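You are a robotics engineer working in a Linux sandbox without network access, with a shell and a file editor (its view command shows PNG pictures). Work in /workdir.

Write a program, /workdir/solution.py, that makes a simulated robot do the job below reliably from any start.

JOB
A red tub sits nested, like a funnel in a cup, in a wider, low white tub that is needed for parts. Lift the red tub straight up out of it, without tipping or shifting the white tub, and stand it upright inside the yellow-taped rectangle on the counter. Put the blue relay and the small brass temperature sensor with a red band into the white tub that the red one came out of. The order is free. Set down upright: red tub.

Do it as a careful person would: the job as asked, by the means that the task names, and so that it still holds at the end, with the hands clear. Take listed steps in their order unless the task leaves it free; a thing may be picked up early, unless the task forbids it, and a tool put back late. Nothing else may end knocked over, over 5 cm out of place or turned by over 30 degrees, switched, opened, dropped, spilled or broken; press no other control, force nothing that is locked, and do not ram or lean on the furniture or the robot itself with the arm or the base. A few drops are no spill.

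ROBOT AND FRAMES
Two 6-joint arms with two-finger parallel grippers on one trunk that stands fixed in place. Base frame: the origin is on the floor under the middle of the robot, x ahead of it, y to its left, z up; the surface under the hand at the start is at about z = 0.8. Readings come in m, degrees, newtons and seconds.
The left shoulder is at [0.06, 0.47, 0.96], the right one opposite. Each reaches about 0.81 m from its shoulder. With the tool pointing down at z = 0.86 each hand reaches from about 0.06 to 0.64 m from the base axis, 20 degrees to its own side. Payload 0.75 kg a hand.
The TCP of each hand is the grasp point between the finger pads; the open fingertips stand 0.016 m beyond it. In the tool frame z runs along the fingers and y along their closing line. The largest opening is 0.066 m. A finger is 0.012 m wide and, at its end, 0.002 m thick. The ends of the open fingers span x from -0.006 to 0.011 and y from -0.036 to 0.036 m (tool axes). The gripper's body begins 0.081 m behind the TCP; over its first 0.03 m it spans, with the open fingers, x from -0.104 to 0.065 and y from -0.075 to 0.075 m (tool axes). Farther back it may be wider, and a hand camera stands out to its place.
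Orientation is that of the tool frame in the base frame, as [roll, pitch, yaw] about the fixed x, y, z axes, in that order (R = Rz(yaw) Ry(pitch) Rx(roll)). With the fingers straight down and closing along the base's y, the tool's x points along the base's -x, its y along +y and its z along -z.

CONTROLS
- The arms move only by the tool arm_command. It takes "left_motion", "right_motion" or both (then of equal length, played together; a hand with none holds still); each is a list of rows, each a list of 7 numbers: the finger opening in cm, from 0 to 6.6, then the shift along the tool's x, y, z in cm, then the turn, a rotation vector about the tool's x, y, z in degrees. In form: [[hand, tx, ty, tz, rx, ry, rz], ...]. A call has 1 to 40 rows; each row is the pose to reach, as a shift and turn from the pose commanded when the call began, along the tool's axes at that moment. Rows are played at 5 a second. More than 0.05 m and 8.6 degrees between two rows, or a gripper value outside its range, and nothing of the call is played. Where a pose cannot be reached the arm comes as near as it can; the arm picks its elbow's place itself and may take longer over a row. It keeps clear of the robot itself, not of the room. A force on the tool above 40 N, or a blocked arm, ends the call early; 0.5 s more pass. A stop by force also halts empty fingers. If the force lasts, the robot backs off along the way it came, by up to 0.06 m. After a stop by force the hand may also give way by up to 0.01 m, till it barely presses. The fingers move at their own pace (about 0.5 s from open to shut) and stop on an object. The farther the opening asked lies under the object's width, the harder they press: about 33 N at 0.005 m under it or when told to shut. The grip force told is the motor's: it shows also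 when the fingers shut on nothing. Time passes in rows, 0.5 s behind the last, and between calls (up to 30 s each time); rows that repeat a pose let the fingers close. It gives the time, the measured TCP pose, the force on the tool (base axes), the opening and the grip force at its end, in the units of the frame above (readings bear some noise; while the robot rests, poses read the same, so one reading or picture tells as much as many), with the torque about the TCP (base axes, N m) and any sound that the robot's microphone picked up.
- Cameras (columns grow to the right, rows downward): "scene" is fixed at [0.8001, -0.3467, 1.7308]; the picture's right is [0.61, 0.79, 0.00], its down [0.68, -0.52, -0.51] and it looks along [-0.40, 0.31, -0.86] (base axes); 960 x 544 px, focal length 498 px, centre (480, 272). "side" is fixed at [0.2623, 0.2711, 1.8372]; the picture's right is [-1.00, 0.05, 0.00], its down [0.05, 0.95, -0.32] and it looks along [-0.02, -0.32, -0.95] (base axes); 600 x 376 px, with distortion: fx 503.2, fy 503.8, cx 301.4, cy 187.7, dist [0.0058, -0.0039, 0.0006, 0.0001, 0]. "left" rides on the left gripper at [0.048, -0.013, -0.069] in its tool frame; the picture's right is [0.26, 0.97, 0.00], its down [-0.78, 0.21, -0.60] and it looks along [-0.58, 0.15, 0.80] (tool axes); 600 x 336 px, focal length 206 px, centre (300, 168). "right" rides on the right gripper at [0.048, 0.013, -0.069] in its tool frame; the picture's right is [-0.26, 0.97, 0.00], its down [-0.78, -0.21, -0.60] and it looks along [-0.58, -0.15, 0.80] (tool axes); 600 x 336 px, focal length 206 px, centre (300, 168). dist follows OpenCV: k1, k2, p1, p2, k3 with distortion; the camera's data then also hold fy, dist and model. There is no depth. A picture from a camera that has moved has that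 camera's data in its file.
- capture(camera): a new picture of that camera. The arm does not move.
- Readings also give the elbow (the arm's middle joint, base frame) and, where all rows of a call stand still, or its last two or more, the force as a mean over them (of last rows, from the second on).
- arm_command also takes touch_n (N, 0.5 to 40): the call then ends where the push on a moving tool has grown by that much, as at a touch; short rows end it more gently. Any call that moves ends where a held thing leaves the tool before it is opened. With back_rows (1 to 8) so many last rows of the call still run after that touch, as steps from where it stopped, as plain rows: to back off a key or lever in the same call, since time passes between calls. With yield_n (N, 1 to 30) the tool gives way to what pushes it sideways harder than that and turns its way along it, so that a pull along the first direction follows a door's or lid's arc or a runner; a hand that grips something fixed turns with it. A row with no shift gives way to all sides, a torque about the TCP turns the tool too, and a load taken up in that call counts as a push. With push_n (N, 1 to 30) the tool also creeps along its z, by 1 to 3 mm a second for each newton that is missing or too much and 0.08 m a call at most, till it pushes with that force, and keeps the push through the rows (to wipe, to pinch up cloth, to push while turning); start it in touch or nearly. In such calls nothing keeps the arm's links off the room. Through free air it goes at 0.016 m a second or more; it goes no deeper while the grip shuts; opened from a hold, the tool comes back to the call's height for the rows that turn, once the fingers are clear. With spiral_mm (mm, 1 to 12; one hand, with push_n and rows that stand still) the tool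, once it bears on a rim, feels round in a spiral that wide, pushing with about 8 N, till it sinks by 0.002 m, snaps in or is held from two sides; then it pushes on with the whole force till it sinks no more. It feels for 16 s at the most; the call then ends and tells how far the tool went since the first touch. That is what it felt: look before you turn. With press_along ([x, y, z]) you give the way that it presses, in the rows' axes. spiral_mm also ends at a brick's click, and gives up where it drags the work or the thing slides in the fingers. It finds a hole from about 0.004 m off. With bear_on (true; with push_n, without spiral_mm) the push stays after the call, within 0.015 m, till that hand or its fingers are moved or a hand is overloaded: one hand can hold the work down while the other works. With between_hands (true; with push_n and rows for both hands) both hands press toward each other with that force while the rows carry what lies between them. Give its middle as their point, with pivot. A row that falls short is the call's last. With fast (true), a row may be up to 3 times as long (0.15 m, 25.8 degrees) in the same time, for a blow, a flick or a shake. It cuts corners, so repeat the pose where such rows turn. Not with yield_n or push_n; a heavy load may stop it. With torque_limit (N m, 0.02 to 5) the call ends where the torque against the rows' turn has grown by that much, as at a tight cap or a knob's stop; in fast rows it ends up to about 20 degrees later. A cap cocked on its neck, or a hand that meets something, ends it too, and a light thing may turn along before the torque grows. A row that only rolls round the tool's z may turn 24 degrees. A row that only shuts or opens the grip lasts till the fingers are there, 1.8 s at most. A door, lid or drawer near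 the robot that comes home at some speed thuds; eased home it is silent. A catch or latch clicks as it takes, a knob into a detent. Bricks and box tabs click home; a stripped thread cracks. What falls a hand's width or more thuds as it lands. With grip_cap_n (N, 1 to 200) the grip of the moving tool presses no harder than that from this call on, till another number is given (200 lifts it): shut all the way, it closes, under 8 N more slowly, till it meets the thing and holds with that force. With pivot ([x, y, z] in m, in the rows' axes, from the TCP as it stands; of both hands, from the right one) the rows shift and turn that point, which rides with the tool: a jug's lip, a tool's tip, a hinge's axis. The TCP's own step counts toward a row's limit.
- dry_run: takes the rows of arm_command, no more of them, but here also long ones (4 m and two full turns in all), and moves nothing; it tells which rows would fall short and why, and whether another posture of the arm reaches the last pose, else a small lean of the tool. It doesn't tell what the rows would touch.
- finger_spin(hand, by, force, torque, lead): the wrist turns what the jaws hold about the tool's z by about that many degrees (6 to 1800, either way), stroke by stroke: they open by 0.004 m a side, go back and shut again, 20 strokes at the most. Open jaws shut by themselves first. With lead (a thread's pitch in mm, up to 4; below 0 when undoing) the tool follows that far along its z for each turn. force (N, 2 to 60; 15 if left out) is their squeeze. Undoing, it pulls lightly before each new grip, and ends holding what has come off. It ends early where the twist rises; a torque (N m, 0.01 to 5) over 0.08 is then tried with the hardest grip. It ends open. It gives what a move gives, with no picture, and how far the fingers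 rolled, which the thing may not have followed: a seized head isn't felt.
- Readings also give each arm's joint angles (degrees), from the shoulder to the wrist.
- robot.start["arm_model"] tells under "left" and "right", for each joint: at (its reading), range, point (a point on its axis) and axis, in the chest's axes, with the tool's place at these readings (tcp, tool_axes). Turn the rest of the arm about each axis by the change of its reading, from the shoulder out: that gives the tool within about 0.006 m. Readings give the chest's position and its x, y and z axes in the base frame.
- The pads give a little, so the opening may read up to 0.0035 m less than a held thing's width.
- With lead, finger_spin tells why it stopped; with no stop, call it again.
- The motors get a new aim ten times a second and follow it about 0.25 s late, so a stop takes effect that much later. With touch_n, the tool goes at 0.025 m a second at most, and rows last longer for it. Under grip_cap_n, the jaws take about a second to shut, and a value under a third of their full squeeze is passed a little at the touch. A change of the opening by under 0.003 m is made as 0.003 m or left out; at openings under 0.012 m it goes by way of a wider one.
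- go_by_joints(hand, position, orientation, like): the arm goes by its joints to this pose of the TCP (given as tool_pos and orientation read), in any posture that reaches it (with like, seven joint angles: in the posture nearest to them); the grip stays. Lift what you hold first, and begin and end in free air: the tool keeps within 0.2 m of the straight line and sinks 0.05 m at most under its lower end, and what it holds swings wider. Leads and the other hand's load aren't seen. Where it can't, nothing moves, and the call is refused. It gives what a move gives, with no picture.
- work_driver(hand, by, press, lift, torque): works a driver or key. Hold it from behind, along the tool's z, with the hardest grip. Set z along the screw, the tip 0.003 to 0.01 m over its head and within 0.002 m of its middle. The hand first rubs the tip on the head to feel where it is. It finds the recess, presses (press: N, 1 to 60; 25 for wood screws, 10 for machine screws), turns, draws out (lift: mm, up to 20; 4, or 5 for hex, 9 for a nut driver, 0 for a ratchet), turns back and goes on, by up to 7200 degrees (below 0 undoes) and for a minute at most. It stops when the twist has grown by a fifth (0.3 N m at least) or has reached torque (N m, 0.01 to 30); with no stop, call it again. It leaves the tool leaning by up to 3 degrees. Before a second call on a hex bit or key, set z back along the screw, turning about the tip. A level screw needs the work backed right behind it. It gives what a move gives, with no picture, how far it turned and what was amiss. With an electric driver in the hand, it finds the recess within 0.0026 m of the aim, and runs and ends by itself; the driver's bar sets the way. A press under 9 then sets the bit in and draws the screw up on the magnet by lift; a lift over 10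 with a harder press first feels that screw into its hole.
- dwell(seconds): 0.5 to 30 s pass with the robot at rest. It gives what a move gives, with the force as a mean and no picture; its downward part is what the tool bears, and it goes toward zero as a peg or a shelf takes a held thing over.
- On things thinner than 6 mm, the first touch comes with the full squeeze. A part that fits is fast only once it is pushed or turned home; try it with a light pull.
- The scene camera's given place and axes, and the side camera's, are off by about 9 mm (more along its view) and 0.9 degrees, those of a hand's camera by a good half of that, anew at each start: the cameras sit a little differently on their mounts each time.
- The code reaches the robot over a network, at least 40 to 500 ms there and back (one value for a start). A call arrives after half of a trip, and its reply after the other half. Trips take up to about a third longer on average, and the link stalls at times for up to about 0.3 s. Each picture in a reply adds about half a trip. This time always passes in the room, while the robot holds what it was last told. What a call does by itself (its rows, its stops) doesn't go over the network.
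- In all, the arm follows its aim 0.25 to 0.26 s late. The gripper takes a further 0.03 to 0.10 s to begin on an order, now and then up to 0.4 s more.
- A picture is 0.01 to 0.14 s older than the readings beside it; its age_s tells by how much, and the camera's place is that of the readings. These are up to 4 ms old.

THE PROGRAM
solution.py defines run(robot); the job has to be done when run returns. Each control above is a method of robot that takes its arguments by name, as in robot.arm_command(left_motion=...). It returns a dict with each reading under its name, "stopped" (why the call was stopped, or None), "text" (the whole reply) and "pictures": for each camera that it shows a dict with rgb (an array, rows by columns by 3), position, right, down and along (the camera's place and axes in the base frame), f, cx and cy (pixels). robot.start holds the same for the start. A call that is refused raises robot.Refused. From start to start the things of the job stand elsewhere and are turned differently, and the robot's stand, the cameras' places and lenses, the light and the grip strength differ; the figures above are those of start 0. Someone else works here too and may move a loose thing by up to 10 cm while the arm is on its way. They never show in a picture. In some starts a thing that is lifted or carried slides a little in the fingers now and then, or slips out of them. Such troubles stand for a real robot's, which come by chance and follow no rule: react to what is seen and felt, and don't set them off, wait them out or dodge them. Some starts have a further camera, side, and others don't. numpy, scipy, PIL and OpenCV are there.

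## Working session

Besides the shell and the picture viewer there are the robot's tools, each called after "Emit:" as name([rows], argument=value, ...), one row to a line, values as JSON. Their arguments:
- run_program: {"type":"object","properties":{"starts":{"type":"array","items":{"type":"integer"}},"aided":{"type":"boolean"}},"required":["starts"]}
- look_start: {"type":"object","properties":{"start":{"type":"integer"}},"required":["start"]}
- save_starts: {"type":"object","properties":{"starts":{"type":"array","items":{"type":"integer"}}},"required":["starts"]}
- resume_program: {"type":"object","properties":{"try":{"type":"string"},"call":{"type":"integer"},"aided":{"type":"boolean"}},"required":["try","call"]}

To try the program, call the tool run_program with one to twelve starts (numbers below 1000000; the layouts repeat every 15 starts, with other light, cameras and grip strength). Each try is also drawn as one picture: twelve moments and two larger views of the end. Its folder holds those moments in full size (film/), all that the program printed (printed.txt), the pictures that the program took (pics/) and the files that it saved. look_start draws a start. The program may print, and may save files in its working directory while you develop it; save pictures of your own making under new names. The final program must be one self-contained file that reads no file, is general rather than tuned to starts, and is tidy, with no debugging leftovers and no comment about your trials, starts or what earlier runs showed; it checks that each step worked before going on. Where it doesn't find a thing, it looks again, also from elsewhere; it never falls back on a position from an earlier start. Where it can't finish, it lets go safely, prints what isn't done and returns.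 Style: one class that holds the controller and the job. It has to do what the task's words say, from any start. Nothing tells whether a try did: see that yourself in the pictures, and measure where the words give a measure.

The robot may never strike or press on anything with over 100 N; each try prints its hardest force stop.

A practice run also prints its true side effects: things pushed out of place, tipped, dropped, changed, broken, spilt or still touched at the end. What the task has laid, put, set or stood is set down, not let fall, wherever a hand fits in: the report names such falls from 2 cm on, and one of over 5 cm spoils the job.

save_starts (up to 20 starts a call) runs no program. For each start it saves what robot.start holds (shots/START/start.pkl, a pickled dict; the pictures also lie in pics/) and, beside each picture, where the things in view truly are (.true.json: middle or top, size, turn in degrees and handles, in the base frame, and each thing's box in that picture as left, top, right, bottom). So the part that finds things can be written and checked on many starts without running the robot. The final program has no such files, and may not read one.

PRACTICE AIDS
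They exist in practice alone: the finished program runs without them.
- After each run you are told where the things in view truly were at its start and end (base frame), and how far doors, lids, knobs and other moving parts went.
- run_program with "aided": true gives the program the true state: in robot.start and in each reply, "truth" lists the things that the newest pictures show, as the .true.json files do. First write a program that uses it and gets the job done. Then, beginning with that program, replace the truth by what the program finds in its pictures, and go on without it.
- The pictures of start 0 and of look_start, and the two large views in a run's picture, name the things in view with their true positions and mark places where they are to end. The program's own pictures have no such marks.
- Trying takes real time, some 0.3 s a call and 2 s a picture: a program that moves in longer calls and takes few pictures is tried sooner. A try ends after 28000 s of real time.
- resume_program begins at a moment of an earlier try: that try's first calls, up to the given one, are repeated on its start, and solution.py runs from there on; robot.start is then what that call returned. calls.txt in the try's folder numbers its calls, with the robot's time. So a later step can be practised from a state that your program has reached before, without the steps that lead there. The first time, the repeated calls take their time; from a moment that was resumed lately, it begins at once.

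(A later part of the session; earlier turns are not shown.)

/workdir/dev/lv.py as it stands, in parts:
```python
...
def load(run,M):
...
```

```bash
cd /workdir && cat src/b_see.py
```

```text
    # ---------------------------------------------------------------- perception

    @classmethod
    def build_pieces(cls, part):
        """A part's convex pieces, as (tint, corners) about the middle of its foot."""
        pieces = []
        for tint, sides, profile in part.pieces:
            section = cls.ring(1 / np.cos(np.pi / sides), 0, sides) @ cls.turn(UP * np.pi / sides)
            corners = np.vstack([section[:, [0, 2, 1]] * size + [0, along, 0] for along, size in profile])
            pieces.append((tint, corners / 1000 + UP * part.height / 2))
        return pieces

    @staticmethod
    def tints(view):
        red, green, blue = np.moveaxis(view.rgb, 2, 0)
        total = red + green + blue + 60
        return np.dstack([(red - green) / total, (green - blue) / total, view.rgb.min(2) / 255])

    @staticmethod
    def amount(tints, tint):
        """How much of one tint there is in each of these, from 0 to 1."""
        tint = np.float32(tint)
        along = tints @ tint
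        across = tints[..., 0] * tint[1] - tints[..., 1] * tint[0]
        return np.clip((along - 1.3 * abs(across)) / (tint @ tint), 0, 1)

    def from_above(self, view, image, middle, count, step):
        """An image laid out on a level grid round a point, where the view shows it, and the grid."""
        offsets = np.arange(-count, count + 1) * step
        grid = middle + np.dstack([*np.meshgrid(offsets, offsets), np.zeros((len(offsets),) * 2)])
        pixels = np.float32(np.clip(self.project(view, grid), -9, 9999))
        shown = cv2.remap(self.unhidden(view), pixels, None, cv2.INTER_LINEAR) > 0.99
        return cv2.remap(image, pixels, None, cv2.INTER_LINEAR), shown, grid

    def match(self, view, tints, name, guess):
        """Fit a part's drawn look to the picture, from a guess of the ground below its first piece.

        Returns the likeness (up to 1) and the part's place.
        """
        pieces = self.pieces[name]
        pivot = pieces[0][1].mean(0)
        level, step = guess[2] + pivot[2], 0.001
        seen, shown, grid = self.from_above(view, tints, np.r_[guess[:2], level], 46, step)
        amounts = {tint: self.amount(seen, tint) for tint, _ in pieces[:2 if name == SENSOR else 1]}
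        blur = max(0.7, 0.9 * np.linalg.norm(view.pose[0] - guess) / view.focal[0] / step)
        band = cv2.getStructuringElement(cv2.MORPH_ELLIPSE, (13, 13))

        def place(change):
            yaw = change[2] * 7.5 * DEG
            return np.r_[guess[:2] + change[:2] * step - (self.turn(UP * yaw) @ pivot)[:2], guess[2], yaw]

        def unlike(change):
            drawn, trial = np.full(seen.shape, 100, np.uint8), place(change)
            shapes = [(tint, self.placed(corners, trial)) for tint, corners in pieces]
            for tint, corners in sorted(shapes, key=lambda shape: -np.linalg.norm(shape[1].mean(0) - view.pose[0])):
                flat = (self.on_level(view, self.project(view, corners), level) - grid[0, 0])[:, :2] / step
                cv2.fillConvexPoly(drawn, cv2.convexHull(np.int32(np.clip(flat, -999, 999) * 16)),
                                   [100 + 250 * value for value in tint], cv2.LINE_AA, 4)
            inside = np.any(drawn != 100, axis=2)
            share = np.sum(inside & shown) / max(inside.sum(), 1)
            if share < 0.3:
                return 0.0
            near = (cv2.dilate(np.uint8(inside), band) > 0) & shown
            model = (cv2.GaussianBlur(np.float32(drawn), (0, 0), blur)[near] - 100) / 250
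            trust = min(1, 0.6 + share / 2)
            for tint, amount in amounts.items():
                expected = self.amount(model, tint)
                trust *= min(1, expected @ amount[near] / (0.33 * expected @ expected + 1e-9))
            model, actual = (model - model.mean(0))[:, :2], (seen[near] - seen[near].mean(0))[:, :2]
            return -trust * np.sum(model * actual) / np.sqrt(np.sum(model**2) * np.sum(actual**2) + 1e-9)

        def refine(start):
            return minimize(unlike, start, method="Nelder-Mead", options=dict(
                initial_simplex=start + 4 * np.eye(4, 3) - 1, xatol=0.15, fatol=0.002, maxfev=100)).x

        best = np.zeros(3)
        for _ in range(2):
            best = refine(min((best + [0, 0, yaw] for yaw in range(0, 48, 3)), key=unlike))
        if name == RELAY:
            best = min([refine(best + [0, 0, yaw]) for yaw in (0, 12, 24, 36)], key=unlike)
        return -unlike(best), place(best)

    def find_part(self, view, name, middle, radius):
        """A part's place by the best fit at the most striking patches of its tint round a point, or None."""
        tint, corners = self.pieces[name][0]
        size, step, rise = np.ptp(corners[:, 0]), 0.003, UP * corners[:, 2].mean()
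        tints = self.tints(view)
        seen, shown, grid = self.from_above(view, self.amount(tints, tint), middle + rise,
                                            int(radius / step) + 20, step)

        def mean(width):
            return (cv2.GaussianBlur(seen * shown, (0, 0), width / step)
                    / (cv2.GaussianBlur(np.float32(shown), (0, 0), width / step) + 0.05))

        contrast = (mean(0.25 * size) - mean(0.8 * size)) * shown
        peaks = (contrast == cv2.dilate(contrast, np.ones((int(1.5 * size / step) | 1,) * 2))) & (contrast > 0.08)
        peaks &= np.linalg.norm(grid[..., :2] - middle[:2], axis=2) < radius
        best = grid[peaks][np.argsort(-contrast[peaks])[:10]]
        likeness, place = max((self.match(view, tints, name, point - rise) for point in best),
                              key=lambda fit: fit[0], default=(0, None))
        return place if likeness > 0.55 else None

    def find_tub(self, view, name, middle, radius):
        """A tub's place by the circle round a point along which its tint falls off most evenly, or None."""
        tub, step = TUBS[name], 0.002
        seen, shown, grid = self.from_above(view, self.amount(self.tints(view), tub.tint), middle + UP * tub.height,
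                                            int(radius / step) + 30, step)
        seen = np.where(shown, seen, np.nan)
        falls = []
        for outward in self.ring(1, 0, 32):
            inner, outer = (np.roll(seen, -np.int32(np.round(outward[:2] * distance / step)), (1, 0))
                            for distance in (tub.radius - 0.003, tub.radius + 0.004))
            outline = (view.pose[0] - grid) @ outward < tub.radius + 0.01
            falls.append(np.where(outline, np.clip(inner - outer, -0.1, 0.4), np.nan))
        score = np.nansum(falls, axis=0) / (np.isfinite(falls).sum(0) + 5)
        score *= np.linalg.norm(grid[..., :2] - middle[:2], axis=2) < radius
        place = np.r_[grid.reshape(-1, 3)[cv2.blur(score, (3, 3)).argmax()] - UP * tub.height, 0]
        self.best = score.max()
        if score.max() < 0.21:
            return None
        return self.fit_rim(view, name, place) if view.name in HANDS else place

    def fit_rim(self, view, name, place):
        """A tub's place refined by the edge of its rim, or None if no such rim shows there."""
        tub = TUBS[name]
        image = view.rgb.min(2) if name == WHITE_TUB else view.rgb[..., 0] - view.rgb[..., 1]
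        outward = self.ring(1, 0, 90)
        outward = outward[outward @ (view.pose[0] - place[:3]) < tub.radius + 0.01]
        rim = place[:3] + UP * tub.height + tub.radius * outward
        change = np.zeros(3)
        for reach in (9, 5, 3):
            points = rim + [*change[:2], 0]
            normals = self.normals(view, points, np.cross(UP, outward))
            pixels, clear = self.find_edges(image, self.project(view, points), normals, reach, 20)
            clear &= self.sample(self.unhidden(view), pixels) > 0.99

            def misfit(change):
                edges = (view, rim[clear] + [*change[:2], 0], pixels[clear], normals[clear])
                return np.r_[self.edge_misfit(edges, view.pose, change[2]), change / [0.02, 0.02, 0.007]]

            fit = least_squares(misfit, change, x_scale=0.01)
            change = fit.x
        return place + [*change[:2], 0, 0] if np.sum(abs(fit.fun[:-3]) < 0.7) >= 24 else None
```

```bash
cd /workdir && cat src/c_job.py; cat mk.sh sh.sh dev/devlog.py dev/e4.py dev/sheet.py dev/lv.py
```

```text
    # ------------------------------------------------------------------- finding

    def in_white_tub(self, place):
        tub = self.places.get(WHITE_TUB)
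        return tub is not None and np.linalg.norm(place[:2] - tub[:2]) < TUBS[WHITE_TUB].foot

    def sight(self, view, name, middle=None, radius=0.15):
        """Note where a view shows a thing, near a point or else near its last place. False if it does not."""
        middle = self.places[name][:3] if middle is None else middle
        place = (self.find_tub if name in TUBS else self.find_part)(view, name, middle, radius)
        if place is not None:
            self.note(name, place)
        return place is not None

    def note(self, name, place):
        """Keep a thing's place. The white tub and what is in it go together."""
        if name == WHITE_TUB:
            for part in PARTS.keys() & self.places.keys():
                if self.in_white_tub(self.places[part]):
                    self.places[part] = self.places[part] + (place - self.places[name]) * [1, 1, 0, 0]
        elif name == RED_TUB and self.nested:
            self.places[WHITE_TUB] = np.r_[place[:2], COUNTER, 0]
        place[2] = COUNTER + FLOOR * (name != WHITE_TUB and self.in_white_tub(place))
        self.places[name] = place

    def survey(self):
        """Clear the view and take a picture with each fixed camera."""
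        for hand in HANDS:
            self.park(hand)
        self.overviews = [self.look(camera) for camera in self.fixed]
        return self.overviews

    def sweep(self, hand):
        """Pictures of the counter from a hand that is taken over it."""
        shoulder = self.arms[hand].shoulder
        for radius, bearing in ((0.33, 20), (0.33, 60), (0.52, 65), (0.52, 40), (0.52, 15)):
            bearing *= -np.sign(shoulder[1]) * DEG
            self.travel(hand, shoulder + radius * self.heading(bearing) + 0.06 * UP, self.pointing(bearing))
            yield self.look(hand)

    def wide_views(self):
        yield from self.survey()
        for hand in reversed(HANDS):
            self.use(hand)
            yield from self.sweep(hand)

    def look_down(self, hand, place, turned=0.0):
        """A picture of a place from the open hand, high above it."""
        self.use(hand)
        self.rise(hand, TRAVEL_HEIGHT)
        self.arms[hand].opening = WIDE_OPEN
        yaw = self.bearing(hand, place) + turned
        self.travel(hand, np.r_[place[:2], TRAVEL_HEIGHT] - 0.02 * self.heading(yaw), self.pointing(yaw))
        return self.look(hand)

    def inspect(self, name):
        """Look at a thing closely, if need be from a second side. False if it is not near its last place."""
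        hand = "right"
        if name in PARTS and not self.in_white_tub(self.places[name]):
            grasp = self.plan_grasp(name)
            hand = grasp.hand if grasp else HANDS[int(self.places[name][1] < 0)]
        for turned in (0, -70 * DEG):
            view = self.look_down(hand, self.places[name], turned)
            if self.sight(view, name):
                for other in PARTS.keys() & self.places.keys() - {name}:
                    self.sight(view, other)
                return True
        return False

    def locate(self, name):
        if name in self.places and self.inspect(name):
            return
        self.require(any(self.sight(view, name, WORK_MIDDLE, WORK_RADIUS) and self.inspect(name)
                         for view in self.wide_views()), f"the {name} is nowhere to be seen")

    # ------------------------------------------------------------------ planning

    @staticmethod
    def hand_outline(opening):
        """Points on the edges of the fingers and on the underside of the gripper, in the tool frame."""
        finger = np.linspace(*FINGER[:, 2:], 28).reshape(-1, 3) + [0, opening / 2, 0]
        body = np.linspace(GRIPPER, np.roll(GRIPPER, 1, axis=0), 16, endpoint=False).reshape(-1, 3)
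        return np.vstack([finger, finger * [1, -1, 1], body])

    def overlap(self, points, places, margin):
        """How far each set of points has to go up to clear the counter and these things, widened by a margin."""
        ground = np.full(points.shape[:-1], COUNTER)
        for name, place in places.items():
            local = ((points - place[:3]) @ self.turn(UP * place[3]))[..., :2]
            if name in TUBS:
                tub = TUBS[name]
                radii = [tub.foot - WALL - margin, tub.radius - WALL - margin, tub.radius + margin]
                tops = place[2] + np.array([FLOOR, tub.height + 0.002, tub.height + 0.002])
                ground = np.maximum(ground, np.interp(np.linalg.norm(local, axis=-1), radii, tops, right=0))
                continue
            for _, corners in self.pieces[name]:
                low, high = corners.min(0), corners.max(0)
                over = np.all((local > low[:2] - margin / 2) & (local < high[:2] + margin / 2), axis=-1)
                ground = np.maximum(ground, (place[2] + high[2]) * over)
        return np.max(ground - points[..., 2], axis=-1)

    def leaning(self, yaw, ahead, aside):
        """Tool axes whose fingertips lean by so many degrees ahead of the camera and to its left."""
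        return self.pointing(yaw, (ahead * self.heading(yaw) + aside * self.heading(yaw + np.pi / 2)) * DEG)

    def plan_grasp(self, name, earlier=None):
        """The most upright grasp across a part that is in reach and clear of the rest, or None."""
        part, place = PARTS[name], self.places[name]
        others = {other: at for other, at in self.places.items() if other != name}
        grasps = []
        for hand, facing, ahead, aside in product(HANDS, (-90, 90), range(-44, 45, 4), range(-28, 29, 4)):
            axes = self.leaning(place[3] + facing * DEG, ahead, aside)
            point = place[:3] + UP * part.height / 2 + axes @ (UP * part.grip_depth - TIP)
            if not all(self.reaches(hand, point - axes[:, 2] * back, axes, 2 * DEG) for back in (APPROACH, 0)):
                continue
            cost = (ahead / 22) ** 2 + (aside / part.roll) ** 2 + 0.04 * abs(self.joints_for(hand, point, axes)[5])
            cost += 0.7 * (hand == "left")
            if earlier:
                cost += 0.5 * (hand != earlier.hand) + min(0.3, 2 * np.linalg.norm(axes - earlier.axes))
            for room, tightness in ((0.016, 0.0), (0.009, 0.5)):
                outline = point + self.hand_outline(part.width + room) @ axes.T
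                back = axes[:, 2] * max(0.0, place[2] + 0.002 - outline[:, 2].min())
                crowding = sum(price * (self.overlap(outline - back, others, margin) > 0)
                               for margin, price in ((0.002, 20), (0.006, 3), (0.012, 0.7)))
                grasps.append(SimpleNamespace(hand=hand, point=point - back, axes=axes, opening=part.width + room,
                                              cost=cost + tightness + crowding))
        return min(grasps, key=lambda grasp: grasp.cost, default=None)

    def plan_pinch(self, earlier=None):
        """A pinch of the red tub's wall with which it can be carried upright into the tape, or None."""
        hand, tub, place = "right", TUBS[RED_TUB], self.places[RED_TUB]
        room = TAPE_HALF - TAPE_WIDTH - tub.radius - 0.02
        shares = sorted(product(np.linspace(-1, 1, 5), repeat=2), key=np.linalg.norm)
        spots = [self.placed(np.r_[share * room, 0], self.tape) for share in shares]
        spots = [spot for spot in spots if all(np.linalg.norm(spot[:2] - at[:2]) > 0.095
                                               for other, at in self.places.items() if other != RED_TUB)] or spots

        def pose(foot, turned, ahead):
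            axes = self.leaning(self.bearing(hand, foot) - turned * DEG, ahead, 0)
            wall = foot + UP * (tub.height - PINCH_DEPTH) - axes[:, 1] * (tub.radius - 1.5 * WALL)
            return wall - axes @ TIP, axes

        def fits(foot, *posture):
            point, axes = pose(foot, *posture)
            return all(self.reaches(hand, point + UP * lift, axes, DEG) for lift in (TUB_LIFT, 0))

        grasps = []
        for posture in product(range(0, 91, 15), range(0, 41, 4)):
            spot = next((spot for spot in spots if fits(spot, *posture)), None) if fits(place[:3], *posture) else None
            if spot is not None:
                point, axes = pose(place[:3], *posture)
                cost = (posture[0] / 150) ** 2 + (posture[1] / 12) ** 2 + np.linalg.norm(spot - self.tape[:3]) / 0.06
                cost += min(0.3, 2 * np.linalg.norm(axes - earlier.axes)) if earlier else 0
                grasps.append(SimpleNamespace(hand=hand, point=point, axes=axes, opening=0.024, cost=cost,
                                              goal=pose(spot, *posture)))
        return min(grasps, key=lambda grasp: grasp.cost, default=None)

    def plan_release(self, hand):
        """The pose that brings the held part nearest to the white tub's floor without touching anything.

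        The first part keeps to one half of the floor, to leave room for the second.
        """
        load, tub = self.arms[hand].load, self.places[WHITE_TUB]
        bearing = self.bearing(hand, tub)
        places = {name: at for name, at in self.places.items() if self.in_white_tub(at)}
        free_side = self.heading(bearing + np.pi / 2) * (len(places) == 1)
        outline = np.vstack([self.hand_outline(load.gap + RELEASE_ROOM), load.corners])
        shifts = np.mgrid[-4:5, -4:5, 0:1].reshape(3, -1).T * 0.0015
        best, best_cost = None, np.inf
        for turned, ahead, aside in product(range(-90, 91, 30), range(-16, 37, 4), range(-20, 21, 4)):
            axes = self.leaning(bearing + turned * DEG, ahead, aside)
            middle = tub[:3] + UP * TUBS[WHITE_TUB].height + axes[:, 2] * 0.035
            if not self.reaches(hand, np.r_[middle[:2], CARRY_HEIGHT], axes, 4 * DEG):
                continue
            points = middle + outline @ axes.T
            points = points[points[:, 2] < COUNTER + 0.085]
            poses = middle + shifts + UP * self.overlap(points + shifts[:, None], places, 0.003)[:, None]
            corners = poses[:, None] + load.corners @ axes.T - tub[:3]
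            costs = corners[..., 2].mean(1) + np.maximum((corners @ free_side).max(1) + 0.003, 0)
            costs += 4e-6 * (ahead**2 + aside**2) + 1e-5 * abs(turned)
            if costs.min() < best_cost:
                best, best_cost = (poses[costs.argmin()], axes), costs.min()
        self.require(best is not None, f"the {WHITE_TUB} is out of reach")
        return best

    def bareness(self, spot):
        """How plain the counter looks round a spot to the fixed camera that sees it best, from 0 to 1."""
        spreads = []
        for view in self.overviews:
            seen, shown, _ = self.from_above(view, np.log(view.rgb + 30), spot, 12, 0.003)
            spreads.append(abs(cv2.blur(seen, (3, 3)) - cv2.blur(seen, (9, 9))).max() if shown.all() else 1)
        return 1 - min(spreads + [1])

    def plan_handover(self, hand):
        """A pose that lays the held part level on bare counter, where the right hand reaches it upright."""
        load, tub = self.arms[hand].load, self.places[WHITE_TUB]
        origin, origin_axes = load.origin
        best, best_cost = None, np.inf
        for spot in tub[:3] + np.vstack([self.ring(radius, 0, 60) for radius in (0.115, 0.135, 0.155)]):
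            upright = self.pointing(self.bearing("right", spot))
            if (not self.reaches("right", spot + UP * 0.1, upright, 3 * DEG)
                    or any(np.linalg.norm(spot[:2] - at[:2]) < (0.11 if name in TUBS else 0.065)
                           for name, at in self.places.items())):
                continue
            for turned in sorted(range(-90, 91, 15), key=abs):
                axes = self.turn(UP * turned * DEG) @ origin_axes
                point = spot - axes @ load.foot
                outline = point + UP * 0.004 + self.hand_outline(load.gap + 0.012) @ axes.T
                if (all(self.reaches(hand, point + UP * lift, axes, DEG) for lift in (0, APPROACH))
                        and self.overlap(outline, self.places, 0.015) <= 0):
                    cost = np.linalg.norm(spot[:2] - (origin[:2] + tub[:2]) / 2) - 0.2 * self.bareness(spot)
                    if cost < best_cost:
                        best, best_cost = (point, axes), cost
                    break
        self.require(best is not None, f"there is no free place to hand the {load.name} over")
        return best

    # ------------------------------------------------------------------ handling

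    def close_in(self, name):
        """Bring the open fingers just over a thing, following it for as long as it is seen to have moved."""
        grasp = None
        for _ in range(6):
            earlier, grasp = grasp, self.plan_grasp(name, grasp) if name in PARTS else self.plan_pinch(grasp)
            self.require(grasp, f"the {name} is out of reach")
            hand, over = grasp.hand, grasp.point - grasp.axes[:, 2] * APPROACH
            if (earlier and earlier.hand == hand and np.linalg.norm(grasp.point - earlier.point) < 0.008
                    and np.linalg.norm(grasp.axes - earlier.axes) < 0.35):
                self.arms[hand].opening = grasp.opening
                self.settle(hand, over + grasp.axes[:, 2] * 0.008, grasp.axes)
                return grasp
            self.use(hand)
            self.arms[hand].opening = WIDE_OPEN if name in TUBS else grasp.opening
            self.travel(hand, over, grasp.axes)
            self.require(self.sight(self.look(hand), name), f"the {name} is no longer where it was")
        raise RuntimeError(f"the {name} does not stay in one place")

    def take(self, name):
        """Grip a thing, and note how it lies in the hand."""
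        grasp = self.close_in(name)
        hand = grasp.hand
        self.settle(hand, grasp.point, grasp.axes, 0.025)
        point, axes = self.true_pose(hand)
        self.require(np.linalg.norm(point - grasp.point) < 0.004, f"the fingers did not get round the {name}")
        self.set_fingers(hand, 0.0)
        least, most = (0.6 * PARTS[name].width, PARTS[name].width + 0.004) if name in PARTS else (0.0008, 0.008)
        self.require(least < self.gap(hand) < most, f"the {hand} hand has no proper grip on the {name}")
        place = self.places.pop(name)
        corners = self.placed(np.vstack([np.zeros(3)] + [corners for _, corners in self.pieces.get(name, [])]), place)
        self.arms[hand].load = SimpleNamespace(name=name, gap=self.gap(hand), origin=(point, axes),
                                               foot=(place[:3] - point) @ axes, corners=(corners - point) @ axes)
        return grasp

    def set_down(self, hand, point, axes):
        """Lower the load in small steps to a pose, or until it rests on something, let go and draw back."""
        arm = self.arms[hand]
        self.go(hand, point + UP * 0.02, axes, 0.04)
        self.settle(hand, point + UP * 0.016, axes)
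        for above in (0.012, 0.008, 0.004, 0.0):
            before = self.true_pose(hand)[0][2]
            self.move(hand, point + UP * above, axes, 0.02, learn=False)
            height = self.true_pose(hand)[0][2]
            if height > point[2] + above + 0.005 and height > before - 0.001:
                break
        self.let_go(hand)

    def let_go(self, hand):
        arm = self.arms[hand]
        load, arm.load = arm.load, None
        point, axes = self.true_pose(hand)
        self.places[load.name] = np.r_[(point + axes @ load.foot)[:2], COUNTER, 0]
        self.set_fingers(hand, load.gap + (RELEASE_ROOM if load.name in PARTS else 0.02))
        self.go(hand, point + UP * APPROACH, axes, 0.02)

    def move_red_tub(self):
        grasp = self.take(RED_TUB)
        self.nested = False
        hand, (goal, goal_axes) = grasp.hand, grasp.goal
        for lift in (0.02, 0.05, TUB_LIFT):
            self.go(hand, grasp.point + UP * lift, grasp.axes, 0.03)
        self.go(hand, goal + UP * TUB_LIFT, goal_axes, 0.08)
        self.set_down(hand, goal - UP * 0.006, goal_axes)

    def stow(self, name):
        """Put a part into the white tub. The left hand does not reach it, and lays the part out for the right."""
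        grasp = self.take(name)
        hand = grasp.hand
        self.go(hand, grasp.point - grasp.axes[:, 2] * 0.015, grasp.axes, 0.02)
        if hand == "left":
            point, axes = self.plan_handover(hand)
            self.travel(hand, point + UP * APPROACH, axes, CARRY_HEIGHT)
            self.set_down(hand, point, axes)
            return
        for _ in range(4):
            tub = self.places[WHITE_TUB]
            point, axes = self.plan_release(hand)
            self.travel(hand, np.r_[point[:2], CARRY_HEIGHT], axes, CARRY_HEIGHT)
            self.require(self.sight(self.look(hand), WHITE_TUB), f"the {WHITE_TUB} is no longer where it was")
            moved = self.places[WHITE_TUB][:3] - tub[:3]
            if np.linalg.norm(moved) < 0.008:
                self.settle(hand, np.r_[point[:2], CARRY_HEIGHT - 0.01] + moved, axes)
                self.set_down(hand, point + moved, axes)
                return
        raise RuntimeError(f"the {WHITE_TUB} does not stay in one place")

    def back_off(self):
        """After a step that failed: put back what is still held, and take the hands up."""
        for hand, arm in self.arms.items():
            if arm.load:
                point, axes = arm.load.origin
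                self.travel(hand, point + UP * APPROACH, axes, point[2] + TUB_LIFT)
                self.set_down(hand, point, axes)
            elif arm.opening == 0:
                self.set_fingers(hand, min(self.gap(hand) + 0.01, WIDE_OPEN))
            self.rise(hand, TRAVEL_HEIGHT, 0.04)

    # ----------------------------------------------------------------------- job

    def prepare(self):
        """Find the tape, line the cameras up with it, and take stock."""
        for view in chain(self.survey(), self.sweep("right")):
            self.tape = self.find_tape(view)
            if self.tape is not None:
                break
        self.require(self.tape is not None, "the taped rectangle is nowhere to be seen")
        for view in self.overviews:
            self.calibrate_fixed(view)
            for name in GOALS:
                self.sight(view, name, WORK_MIDDLE, WORK_RADIUS)

    def is_home(self, name):
        place = self.places[name]
        if name in PARTS:
            return self.in_white_tub(place)
        return self.tape_distance(place[:3], self.tape) < -TUBS[name].radius - TAPE_WIDTH / 2

    def bring_home(self, name):
        """Work on a thing until it is seen where it belongs. False if that does not come about."""
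        for _ in range(ATTEMPTS):
            try:
                self.back_off()
                if name in PARTS:
                    self.locate(WHITE_TUB)
                self.locate(name)
                if self.is_home(name):
                    return True
                self.stow(name) if name in PARTS else self.move_red_tub()
            except (RuntimeError, self.robot.Refused) as trouble:
                print(f"Setback: {trouble}.")
        return False

    def run(self):
        self.prepare()
        done = {}
        for name in GOALS:
            done[name] = self.bring_home(name)
        for hand in HANDS:
            self.park(hand)
        print(done)
cat src/a_head.py src/b_see.py src/c_job.py dev/devlog.py dev/${1:-e4}.py > solution.py && python -m py_compile solution.py
grep -v ' move ' runs/$1/dev.txt | grep -v 'SIGHT\|FINGERS.* 0.0[0-9]* 0.0[2-6][0-9]*XX\|FINGERS .* 0.066 ' | sed -e "s/'centre'://g; s/'foot_top_z'://g; s/'//g; s/temperature //; s/yaw: //g; s/tilt: //g; s/, \[0.[0-9]*, 0.[0-9]*\]}/}/g; s/,//g; s/  */ /g" | grep -v 'FINGERS [a-z]* 0.0[0-9]' | cut -c1-220


import pickle, traceback, time as _time
np.set_printoptions(precision=4,suppress=True,linewidth=200)
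TN={RELAY:'relay',SENSOR:'temperature sensor',RED_TUB:'tub of nuts',WHITE_TUB:'plastic tub'}
class Dev(TubJob):
    def __init__(s,robot):
        s.log=[]; s.f=open('dev.txt','w'); s.tr=robot.start.get('truth') or []; s.n=0; s.views=[]
        super().__init__(robot)
    def say(s,*a): print(f'[{s.n} {s.reading["time"]:.0f}s]',*a,file=s.f,flush=True)
    def call(s,control,**kw):
        try: r=super().call(control,**kw)
        except Exception as e: s.say('REFUSED',control,e); raise
        s.n+=1
        if r.get('truth'): s.tr=r['truth']
        if r.get('stopped'): s.say('STOPPED',r['stopped'])
        if 'sound' in r.get('text',''): s.say('TEXT',r['text'].split('chest axes')[-1][50:])
        s.log.append((control,kw,{k:v for k,v in r.items() if k!='pictures'}))
        return r
    def look(s,name):
        v=super().look(name); d=dict(vars(v)); d['rgb']=np.uint8(v.rgb); d['truth']=s.tr; d['n']=s.n
        d['errors']=s.arms[name].errors.copy() if name in HANDS else s.fixed[name].copy(); d['tape']=s.tape; d['places']=dict(s.places); s.views.append(d); return v
    def move(s,hand,point,axes,*a,**k):
        p0=s.true_pose(hand)[0]
        r=super().move(hand,point,axes,*a,**k); p,R=s.true_pose(hand)
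        s.say('  move',hand,point,'len',round(1000*np.linalg.norm(point-p0)),'miss',np.round((p-point)*1000,1),np.round(Rotation.from_matrix(R@axes.T).as_rotvec(degrees=True),1),'gap',s.gap(hand),'F',s.reading[hand+'_contact_force'],r); return r
    def thing(s,name,near=None):
        t=[x for x in s.tr if x['name']==name]
        if near is not None and t: t.sort(key=lambda x:np.linalg.norm(np.array(x.get('centre',[0,0])[:2])-near[:2]))
        return t[0] if t else None
    def brief(s,name,near):
        t=s.thing(TN[name],near); return {k:t[k] for k in('centre','yaw','tilt','foot_top_z') if k in t} if t else ''
    def match(s,*a):
        r=super().match(*a); s.best=sorted(s.best+[round(float(r[0]),2)])[::-1][:2]; return r
    def sight(s,view,name,*a,**k):
        s.best=[]; r=super().sight(view,name,*a,**k); s.say('SIGHT',view.name,name,r,np.round(s.best,2),s.places.get(name),s.brief(name,s.places.get(name))); return r
    def calibrate(s,hand):
        super().calibrate(hand); a=s.arms[hand]; s.say('CAL',hand,np.round(a.errors*1000,1),[len(e[1]) for e in a.finger_edges+a.tape_edges])
    def lean(s,R): return np.round(np.degrees([np.arctan2(-R[1,0],-R[0,0]),np.arcsin(-R[2,0]),np.arcsin(R[2,1])]))
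    def close_in(s,name):
        g=super().close_in(name); s.say('GRASP',name,g.hand,g.point,s.lean(g.axes),g.opening,round(g.cost,2)); return g
    def set_fingers(s,hand,o):
        super().set_fingers(hand,o); s.say('FINGERS',hand,round(o,4),s.gap(hand))
        if s.tr and 0<o<0.05: s.look(hand); p=s.true_pose(hand)[0]; s.say('OPENED',[s.brief(n,p) for n in(SENSOR,RELAY,WHITE_TUB)])
    def set_down(s,hand,point,axes):
        s.say('SETDOWN',hand,point,s.lean(axes)); return super().set_down(hand,point,axes)
    def let_go(s,hand):
        if s.tr:
            s.look(hand); p=s.true_pose(hand)[0]; s.say('LETGO',s.brief(s.arms[hand].load.name,p),s.brief(WHITE_TUB,p))
        return super().let_go(hand)
    def require(s,c,m):
        if not c: s.say('FAIL',m)
        return TubJob.require(c,m)
    def save(s): pickle.dump(dict(log=s.log,views=s.views,start={k:v for k,v in s.robot.start.items() if k!='pictures'},arms={h:s.arms[h].errors for h in HANDS},fixed=s.fixed,tape=s.tape),open('log.pkl','wb'))
def run(robot):
    j=Dev(robot)
    try: j.run()
    except Exception: print(traceback.format_exc())
    finally: j.save()
import sys,glob,cv2,numpy as np,os
d=sys.argv[1]; pat=sys.argv[2]; a=int(sys.argv[3]) if len(sys.argv)>3 else 0; n=int(sys.argv[4]) if len(sys.argv)>4 else 12
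fs=sorted(sum([glob.glob(f'{d}/pics/*{p}*.png') for p in pat.split(',')],[]))[a:a+n]
ims=[]
for f in fs:
    im=cv2.resize(cv2.imread(f),(600,336)); cv2.putText(im,os.path.basename(f)[:-4],(4,16),0,0.55,(0,255,0),1); ims.append(im)
while len(ims)%3: ims.append(np.zeros_like(ims[0]))
cv2.imwrite('pics/sheet.png',np.vstack([np.hstack(ims[i:i+3]) for i in range(0,len(ims),3)]))
import pickle,sys,numpy as np,cv2,importlib.util
from types import SimpleNamespace
sys.path.insert(0,'/workdir/dev')
np.set_printoptions(precision=4,suppress=True,linewidth=200)
def module(path):
    g={}; exec(compile(open(path).read(),path,'exec'),g); return SimpleNamespace(**g)
def load(run,M):
    L=pickle.load(open(f'/workdir/runs/{run}/log.pkl','rb'))
    st=dict(L['start'],pictures={k:None for k in list(L['fixed'])+['left','right']})
    j=M.TubJob(SimpleNamespace(start=st)); j.tape=L['tape']; j.fixed=L['fixed']
    for h in L['arms']: j.arms[h].errors=L['arms'][h]
    V=[]
    for d in L['views']:
        v=SimpleNamespace(**d); v.rgb=np.float32(v.rgb); V.append(v)
    return j,V,L
```

```bash
cd /workdir && ls runs && grep -v SIGHT runs/008_start5/dev.txt | sed -n 1,60p | cut -c1-230; cat runs/008_start5/printed.txt | head -30
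```

```text
002_start4
003_start0
003_start2
003_start4
003_start5
003_start7
003_start8
004_start2
004_start7
005_start2
005_start7
006_start0
006_start6
007_start6
008_start14
008_start3
008_start5
[1 4s]   move left [0.32   0.4699 1.0601] len 351 miss [-3.2  0.3  0.3] [-0.9 -0.2 -0. ] gap 0.066 F [10.4, -1.3, 6.4] True
[2 8s]   move right [ 0.32   -0.4701  1.0601] len 232 miss [-0.4  0.6 -0.4] [ 0.6  0.1 -0. ] gap 0.066 F [13.8, 0.9, 8.1] True
[5 19s]   move right [ 0.4829 -0.3162  1.1301] len 235 miss [-0.8 -1.2 -5.3] [-0.1  1.   0. ] gap 0.03 F [-4.1, -1.1, 2.5] True
[7 21s] FINGERS right 0.066 0.066
[9 28s]   move right [ 0.4346 -0.3117  1.08  ] len 66 miss [ 0.2 -0.  -0.8] [-0.2 -0.1  0.1] gap 0.066 F [-14.2, -7.6, -8.3] True
[11 32s]   move right [ 0.3809 -0.2201  1.    ] len 131 miss [0.8 1.7 0.2] [ 0.2 -0.5  0.2] gap 0.066 F [2.5, 1.2, 7.4] True
[13 40s]   move right [ 0.4629 -0.414   1.02  ] len 213 miss [-0.2  2.5 -2.4] [ 0.2  0.5 -0.2] gap 0.066 F [-1.7, 0.4, -7.8] True
[16 52s]   move right [ 0.3326 -0.1682  0.97  ] len 280 miss [ 1.5  0.6 -0.6] [-0.1 -0.4 -0.1] gap 0.066 F [-0.3, -2.3, 3.3] True
[17 52s] CAL right [-22.9   2.6  -7.2  60.3 -53.9 -11.  -32.3 -13.7  -0.1  -4.4  -0.9  -1.8   1.5  -3.1 -10.1   5.3] [84, 84, 145, 115, 140, 89]
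[18 60s]   move right [ 0.3686 -0.1269  0.96  ] len 54 miss [0.4 0.4 0.6] [-0.4 -0.1  0.1] gap 0.066 F [-15.0, -17.1, -5.6] True
[20 62s]   move right [ 0.4094 -0.1324  0.96  ] len 41 miss [ 0.4  1.  -0.3] [ 0.  -0.3  0.2] gap 0.066 F [-19.6, -18.0, -6.2] True
[21 64s]   move right [ 0.4094 -0.1324  0.922 ] len 38 miss [-1.   1.   1.4] [-0.1  0.1  0. ] gap 0.066 F [3.0, 4.4, 7.5] True
[23 66s]   move right [ 0.4105 -0.1324  0.914 ] len 10 miss [ 0.8 -0.1  0.8] [-0.   0.   0.1] gap 0.0238 F [3.3, 4.2, 6.5] True
[23 66s] GRASP red tub right [ 0.4105 -0.1324  0.887 ] [48. -0.  0.] 0.024 0.0
[24 68s]   move right [ 0.4105 -0.1324  0.887 ] len 28 miss [ 0.2 -0.8  0.4] [ 0.1 -0.1 -0.2] gap 0.0238 F [3.7, 3.0, 6.4] True
[25 70s] FINGERS right 0.0 0.0039
[26 72s]   move right [ 0.4105 -0.1324  0.907 ] len 20 miss [ -1.9  -1.5 -10.9] [-0.8  1.  -0.1] gap 0.0037 F [-0.9, -1.4, -12.2] True
[27 74s]   move right [ 0.4105 -0.1324  0.937 ] len 41 miss [-0.6 -0.6 -6.6] [-0.9  0.6  0.4] gap 0.0042 F [-1.4, -1.9, -11.9] True
[28 76s]   move right [ 0.4105 -0.1324  0.972 ] len 42 miss [ 0.8 -0.8 -6.1] [-0.4  0.4 -0.2] gap 0.0037 F [-1.3, -0.8, -12.5] True
[29 80s]   move right [ 0.5421 -0.3031  0.968 ] len 214 miss [-0.1  1.6 -3. ] [0.1 0.5 0.2] gap 0.0037 F [-32.3, -11.6, -11.8] True
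[29 80s] SETDOWN right [ 0.5421 -0.3031  0.877 ] [23. -0.  0.]
[30 83s]   move right [ 0.5421 -0.3031  0.897 ] len 68 miss [ 1.7 -1.2  6.2] [ 0.5 -0.5 -0.5] gap 0.0037 F [15.3, 4.4, 14.9] True
[31 84s]   move right [ 0.5421 -0.3031  0.893 ] len 10 miss [ 2.8 -1.4 10.2] [ 0.4 -1.1 -0.2] gap 0.0037 F [10.4, 1.9, 18.2] True
[32 86s]   move right [ 0.5421 -0.3031  0.893 ] len 11 miss [ 2.4 -0.9 10.2] [ 0.5 -1.4 -0.2] gap 0.0037 F [4.9, -0.3, 17.2] True
[33 87s]   move right [ 0.5421 -0.3031  0.893 ] len 11 miss [ 2.8 -0.3 10.1] [ 0.4 -1.2 -0. ] gap 0.0037 F [-21.4, -10.5, 9.8] True
[34 89s]   move right [ 0.5421 -0.3031  0.893 ] len 11 miss [ 2.5 -0.3 10.2] [ 0.3 -1.2  0.1] gap 0.0037 F [-6.8, -5.5, 15.5] True
[35 90s]   move right [ 0.5421 -0.3031  0.889 ] len 14 miss [ 2.9  0.  14. ] [ 0.4 -1.4  0. ] gap 0.0037 F [12.4, 2.5, 28.0] True
[36 90s] LETGO {'centre': [0.546, -0.259, 0.846], 'yaw': -113.0, 'tilt': 0, 'foot_top_z': [0.804, 0.889]} {'centre': [0.547, -0.263, 0.833], 'yaw': -114.0, 'tilt': 0, 'foot_top_z': [0.799, 0.867]}
[37 92s] FINGERS right 0.0239 0.0236
[38 92s] OPENED [{'centre': [0.397, 0.166, 0.809], 'yaw': 99.0, 'tilt': 0, 'foot_top_z': [0.8, 0.818]}, {'centre': [0.595, -0.093, 0.813], 'yaw': -70.0, 'tilt': 0, 'foot_top_z': [0.8, 0.826]}, {'centre': [0.547, -0.263, 0.834], 'y
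[39 97s]   move right [ 0.545  -0.3031  0.938 ] len 68 miss [0.4 0.7 2.1] [ 0.2 -0.  -0.2] gap 0.0237 F [22.7, 9.0, 0.6] True
[40 98s]   move right [ 0.5454 -0.3024  0.96  ] len 20 miss [  0.4   0.8 -16. ] [-0.3  1.6 -0.2] gap 0.0237 F [-30.1, -12.1, -7.1] True
[41 100s]   move right [ 0.5457 -0.3015  0.96  ] len 16 miss [ -0.1  -0.9 -13.8] [-0.7  1.2  0.1] gap 0.0237 F [-31.5, -12.7, -7.8] True
[42 101s]   move right [ 0.5457 -0.3024  0.96  ] len 14 miss [-0.4  0.5 -1.8] [-0.   0.6 -0. ] gap 0.0655 F [33.8, 12.8, 6.3] True
[43 103s]   move right [ 0.513  -0.2793  0.96  ] len 39 miss [-2.3  2.3  0.4] [0.1 0.2 0.4] gap 0.0655 F [28.9, 12.1, 4.1] True
[45 106s]   move right [ 0.3703 -0.1262  0.96  ] len 206 miss [-1.8  0.1  2.1] [-0.2 -0.5  0.3] gap 0.0655 F [18.8, 19.2, 2.0] True
[47 112s]   move right [ 0.3651 -0.1038  0.96  ] len 23 miss [-0.8 -0.4 -8.2] [-0.9  0.6 -0.1] gap 0.0655 F [-16.0, -20.0, -5.2] True
[49 113s]   move right [ 0.3644 -0.1042  0.96  ] len 8 miss [-0.7 -0.3 -2.4] [-0.1  0.1 -0. ] gap 0.0655 F [7.8, 7.8, -3.0] True
[50 119s]   move right [ 0.32   -0.4701  1.0601] len 382 miss [-4.   2.6  2.7] [ 0.6 -0.9  0.3] gap 0.0655 F [14.1, 1.7, 3.9] True
Setback: the right hand does not reach [ 0.733 -0.062  0.96 ].
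Setback: the right hand does not reach [ 0.733 -0.062  0.96 ].
Setback: the right hand does not reach [ 0.733 -0.062  0.96 ].
Setback: the right hand does not reach [ 0.733 -0.062  0.96 ].
Setback: the right hand does not reach [ 0.733 -0.062  0.96 ].
Setback: the right hand does not reach [ 0.733 -0.062  0.96 ].
Setback: the right hand does not reach [ 0.733 -0.062  0.96 ].
Setback: the right hand does not reach [ 0.733 -0.062  0.96 ].
Setback: the right hand does not reach [ 0.733 -0.062  0.96 ].
Setback: the right hand does not reach [ 0.733 -0.062  0.96 ].
Setback: the right hand does not reach [ 0.733 -0.062  0.96 ].
Setback: the right hand does not reach [ 0.733 -0.062  0.96 ].
Setback: the right hand does not reach [ 0.733 -0.062  0.96 ].
Setback: the right hand does not reach [ 0.733 -0.062  0.96 ].
Setback: the right hand does not reach [ 0.733 -0.062  0.96 ].
Setback: the right hand does not reach [ 0.733 -0.062  0.96 ].
{'red tub': True, 'temperature sensor': False, 'blue relay': False}
```

```bash
cd /workdir && ls runs/008_start5 runs/008_start5/film; python - <<'E'
import json,glob
for s in range(15):
    f=glob.glob(f'shots/{s}/pics/*scene*.true.json')[0]
    t=json.load(open(f))
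    t=t if isinstance(t,list) else t.get('things',t)
    print(s,[ {k:v for k,v in x.items() if k not in('box',)} for x in t if x['name'] in('tub of nuts','plastic tub')])
E
```

```text
runs/008_start5:
calls.txt
dev.txt
film
film.png
log.pkl
pics
printed.txt
solution.py

runs/008_start5/film:
00_0s.png
01_8s.png
02_19s.png
03_40s.png
04_60s.png
05_66s.png
06_80s.png
07_86s.png
08_98s.png
09_112s.png
10_119s.png
11_119s.png
0 [{'name': 'tub of nuts', 'centre': [0.4, -0.1, 0.846], 'size': [0.074, 0.072, 0.085], 'yaw': -90.0, 'tilt': 0, 'foot_top_z': [0.804, 0.889]}, {'name': 'plastic tub', 'centre': [0.4, -0.1, 0.833], 'size': [0.098, 0.096, 0.067], 'yaw': -90.0, 'tilt': 0, 'foot_top_z': [0.8, 0.867]}]
1 [{'name': 'tub of nuts', 'centre': [0.5, -0.1, 0.846], 'size': [0.074, 0.072, 0.085], 'yaw': -90.0, 'tilt': 0, 'foot_top_z': [0.804, 0.889]}, {'name': 'plastic tub', 'centre': [0.5, -0.1, 0.833], 'size': [0.098, 0.096, 0.067], 'yaw': -90.0, 'tilt': 0, 'foot_top_z': [0.8, 0.867]}]
2 [{'name': 'tub of nuts', 'centre': [0.45, -0.1, 0.846], 'size': [0.074, 0.072, 0.085], 'yaw': -90.0, 'tilt': 0, 'foot_top_z': [0.804, 0.889]}, {'name': 'plastic tub', 'centre': [0.45, -0.1, 0.833], 'size': [0.098, 0.096, 0.067], 'yaw': -90.0, 'tilt': 0, 'foot_top_z': [0.8, 0.867]}]
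3 [{'name': 'tub of nuts', 'centre': [0.5, -0.1, 0.846], 'size': [0.074, 0.072, 0.085], 'yaw': -90.0, 'tilt': 0, 'foot_top_z': [0.804, 0.889]}, {'name': 'plastic tub', 'centre': [0.5, -0.1, 0.833], 'size': [0.098, 0.096, 0.067], 'yaw': -90.0, 'tilt': 0, 'foot_top_z': [0.8, 0.867]}]
4 [{'name': 'tub of nuts', 'centre': [0.4, -0.1, 0.846], 'size': [0.074, 0.072, 0.085], 'yaw': -90.0, 'tilt': 0, 'foot_top_z': [0.804, 0.889]}, {'name': 'plastic tub', 'centre': [0.4, -0.1, 0.833], 'size': [0.098, 0.096, 0.067], 'yaw': -90.0, 'tilt': 0, 'foot_top_z': [0.8, 0.867]}]
5 [{'name': 'tub of nuts', 'centre': [0.4, -0.1, 0.846], 'size': [0.074, 0.072, 0.085], 'yaw': -90.0, 'tilt': 0, 'foot_top_z': [0.804, 0.889]}, {'name': 'plastic tub', 'centre': [0.4, -0.1, 0.833], 'size': [0.098, 0.096, 0.067], 'yaw': -90.0, 'tilt': 0, 'foot_top_z': [0.8, 0.867]}]
6 [{'name': 'tub of nuts', 'centre': [0.4, -0.15, 0.846], 'size': [0.074, 0.072, 0.085], 'yaw': -90.0, 'tilt': 0, 'foot_top_z': [0.804, 0.889]}, {'name': 'plastic tub', 'centre': [0.4, -0.15, 0.833], 'size': [0.098, 0.096, 0.067], 'yaw': -90.0, 'tilt': 0, 'foot_top_z': [0.8, 0.867]}]
7 [{'name': 'tub of nuts', 'centre': [0.4, -0.1, 0.846], 'size': [0.074, 0.072, 0.085], 'yaw': -90.0, 'tilt': 0, 'foot_top_z': [0.804, 0.889]}, {'name': 'plastic tub', 'centre': [0.4, -0.1, 0.833], 'size': [0.098, 0.096, 0.067], 'yaw': -90.0, 'tilt': 0, 'foot_top_z': [0.8, 0.867]}]
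8 [{'name': 'tub of nuts', 'centre': [0.45, -0.1, 0.846], 'size': [0.074, 0.072, 0.085], 'yaw': -90.0, 'tilt': 0, 'foot_top_z': [0.804, 0.889]}, {'name': 'plastic tub', 'centre': [0.45, -0.1, 0.833], 'size': [0.098, 0.096, 0.067], 'yaw': -90.0, 'tilt': 0, 'foot_top_z': [0.8, 0.867]}]
9 [{'name': 'tub of nuts', 'centre': [0.45, -0.1, 0.846], 'size': [0.074, 0.072, 0.085], 'yaw': -90.0, 'tilt': 0, 'foot_top_z': [0.804, 0.889]}, {'name': 'plastic tub', 'centre': [0.45, -0.1, 0.833], 'size': [0.098, 0.096, 0.067], 'yaw': -90.0, 'tilt': 0, 'foot_top_z': [0.8, 0.867]}]
10 [{'name': 'tub of nuts', 'centre': [0.4, -0.1, 0.846], 'size': [0.074, 0.072, 0.085], 'yaw': -90.0, 'tilt': 0, 'foot_top_z': [0.804, 0.889]}, {'name': 'plastic tub', 'centre': [0.4, -0.1, 0.833], 'size': [0.098, 0.096, 0.067], 'yaw': -90.0, 'tilt': 0, 'foot_top_z': [0.8, 0.867]}]
11 [{'name': 'tub of nuts', 'centre': [0.45, -0.15, 0.846], 'size': [0.074, 0.072, 0.085], 'yaw': -90.0, 'tilt': 0, 'foot_top_z': [0.804, 0.889]}, {'name': 'plastic tub', 'centre': [0.45, -0.15, 0.833], 'size': [0.098, 0.096, 0.067], 'yaw': -90.0, 'tilt': 0, 'foot_top_z': [0.8, 0.867]}]
12 [{'name': 'tub of nuts', 'centre': [0.4, -0.1, 0.846], 'size': [0.074, 0.072, 0.085], 'yaw': -90.0, 'tilt': 0, 'foot_top_z': [0.804, 0.889]}, {'name': 'plastic tub', 'centre': [0.4, -0.1, 0.833], 'size': [0.098, 0.096, 0.067], 'yaw': -90.0, 'tilt': 0, 'foot_top_z': [0.8, 0.867]}]
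13 [{'name': 'tub of nuts', 'centre': [0.45, -0.1, 0.846], 'size': [0.074, 0.072, 0.085], 'yaw': -90.0, 'tilt': 0, 'foot_top_z': [0.804, 0.889]}, {'name': 'plastic tub', 'centre': [0.45, -0.1, 0.833], 'size': [0.098, 0.096, 0.067], 'yaw': -90.0, 'tilt': 0, 'foot_top_z': [0.8, 0.867]}]
14 [{'name': 'tub of nuts', 'centre': [0.5, -0.15, 0.846], 'size': [0.074, 0.072, 0.085], 'yaw': -90.0, 'tilt': 0, 'foot_top_z': [0.804, 0.889]}, {'name': 'plastic tub', 'centre': [0.5, -0.15, 0.833], 'size': [0.098, 0.096, 0.067], 'yaw': -90.0, 'tilt': 0, 'foot_top_z': [0.8, 0.867]}]
```

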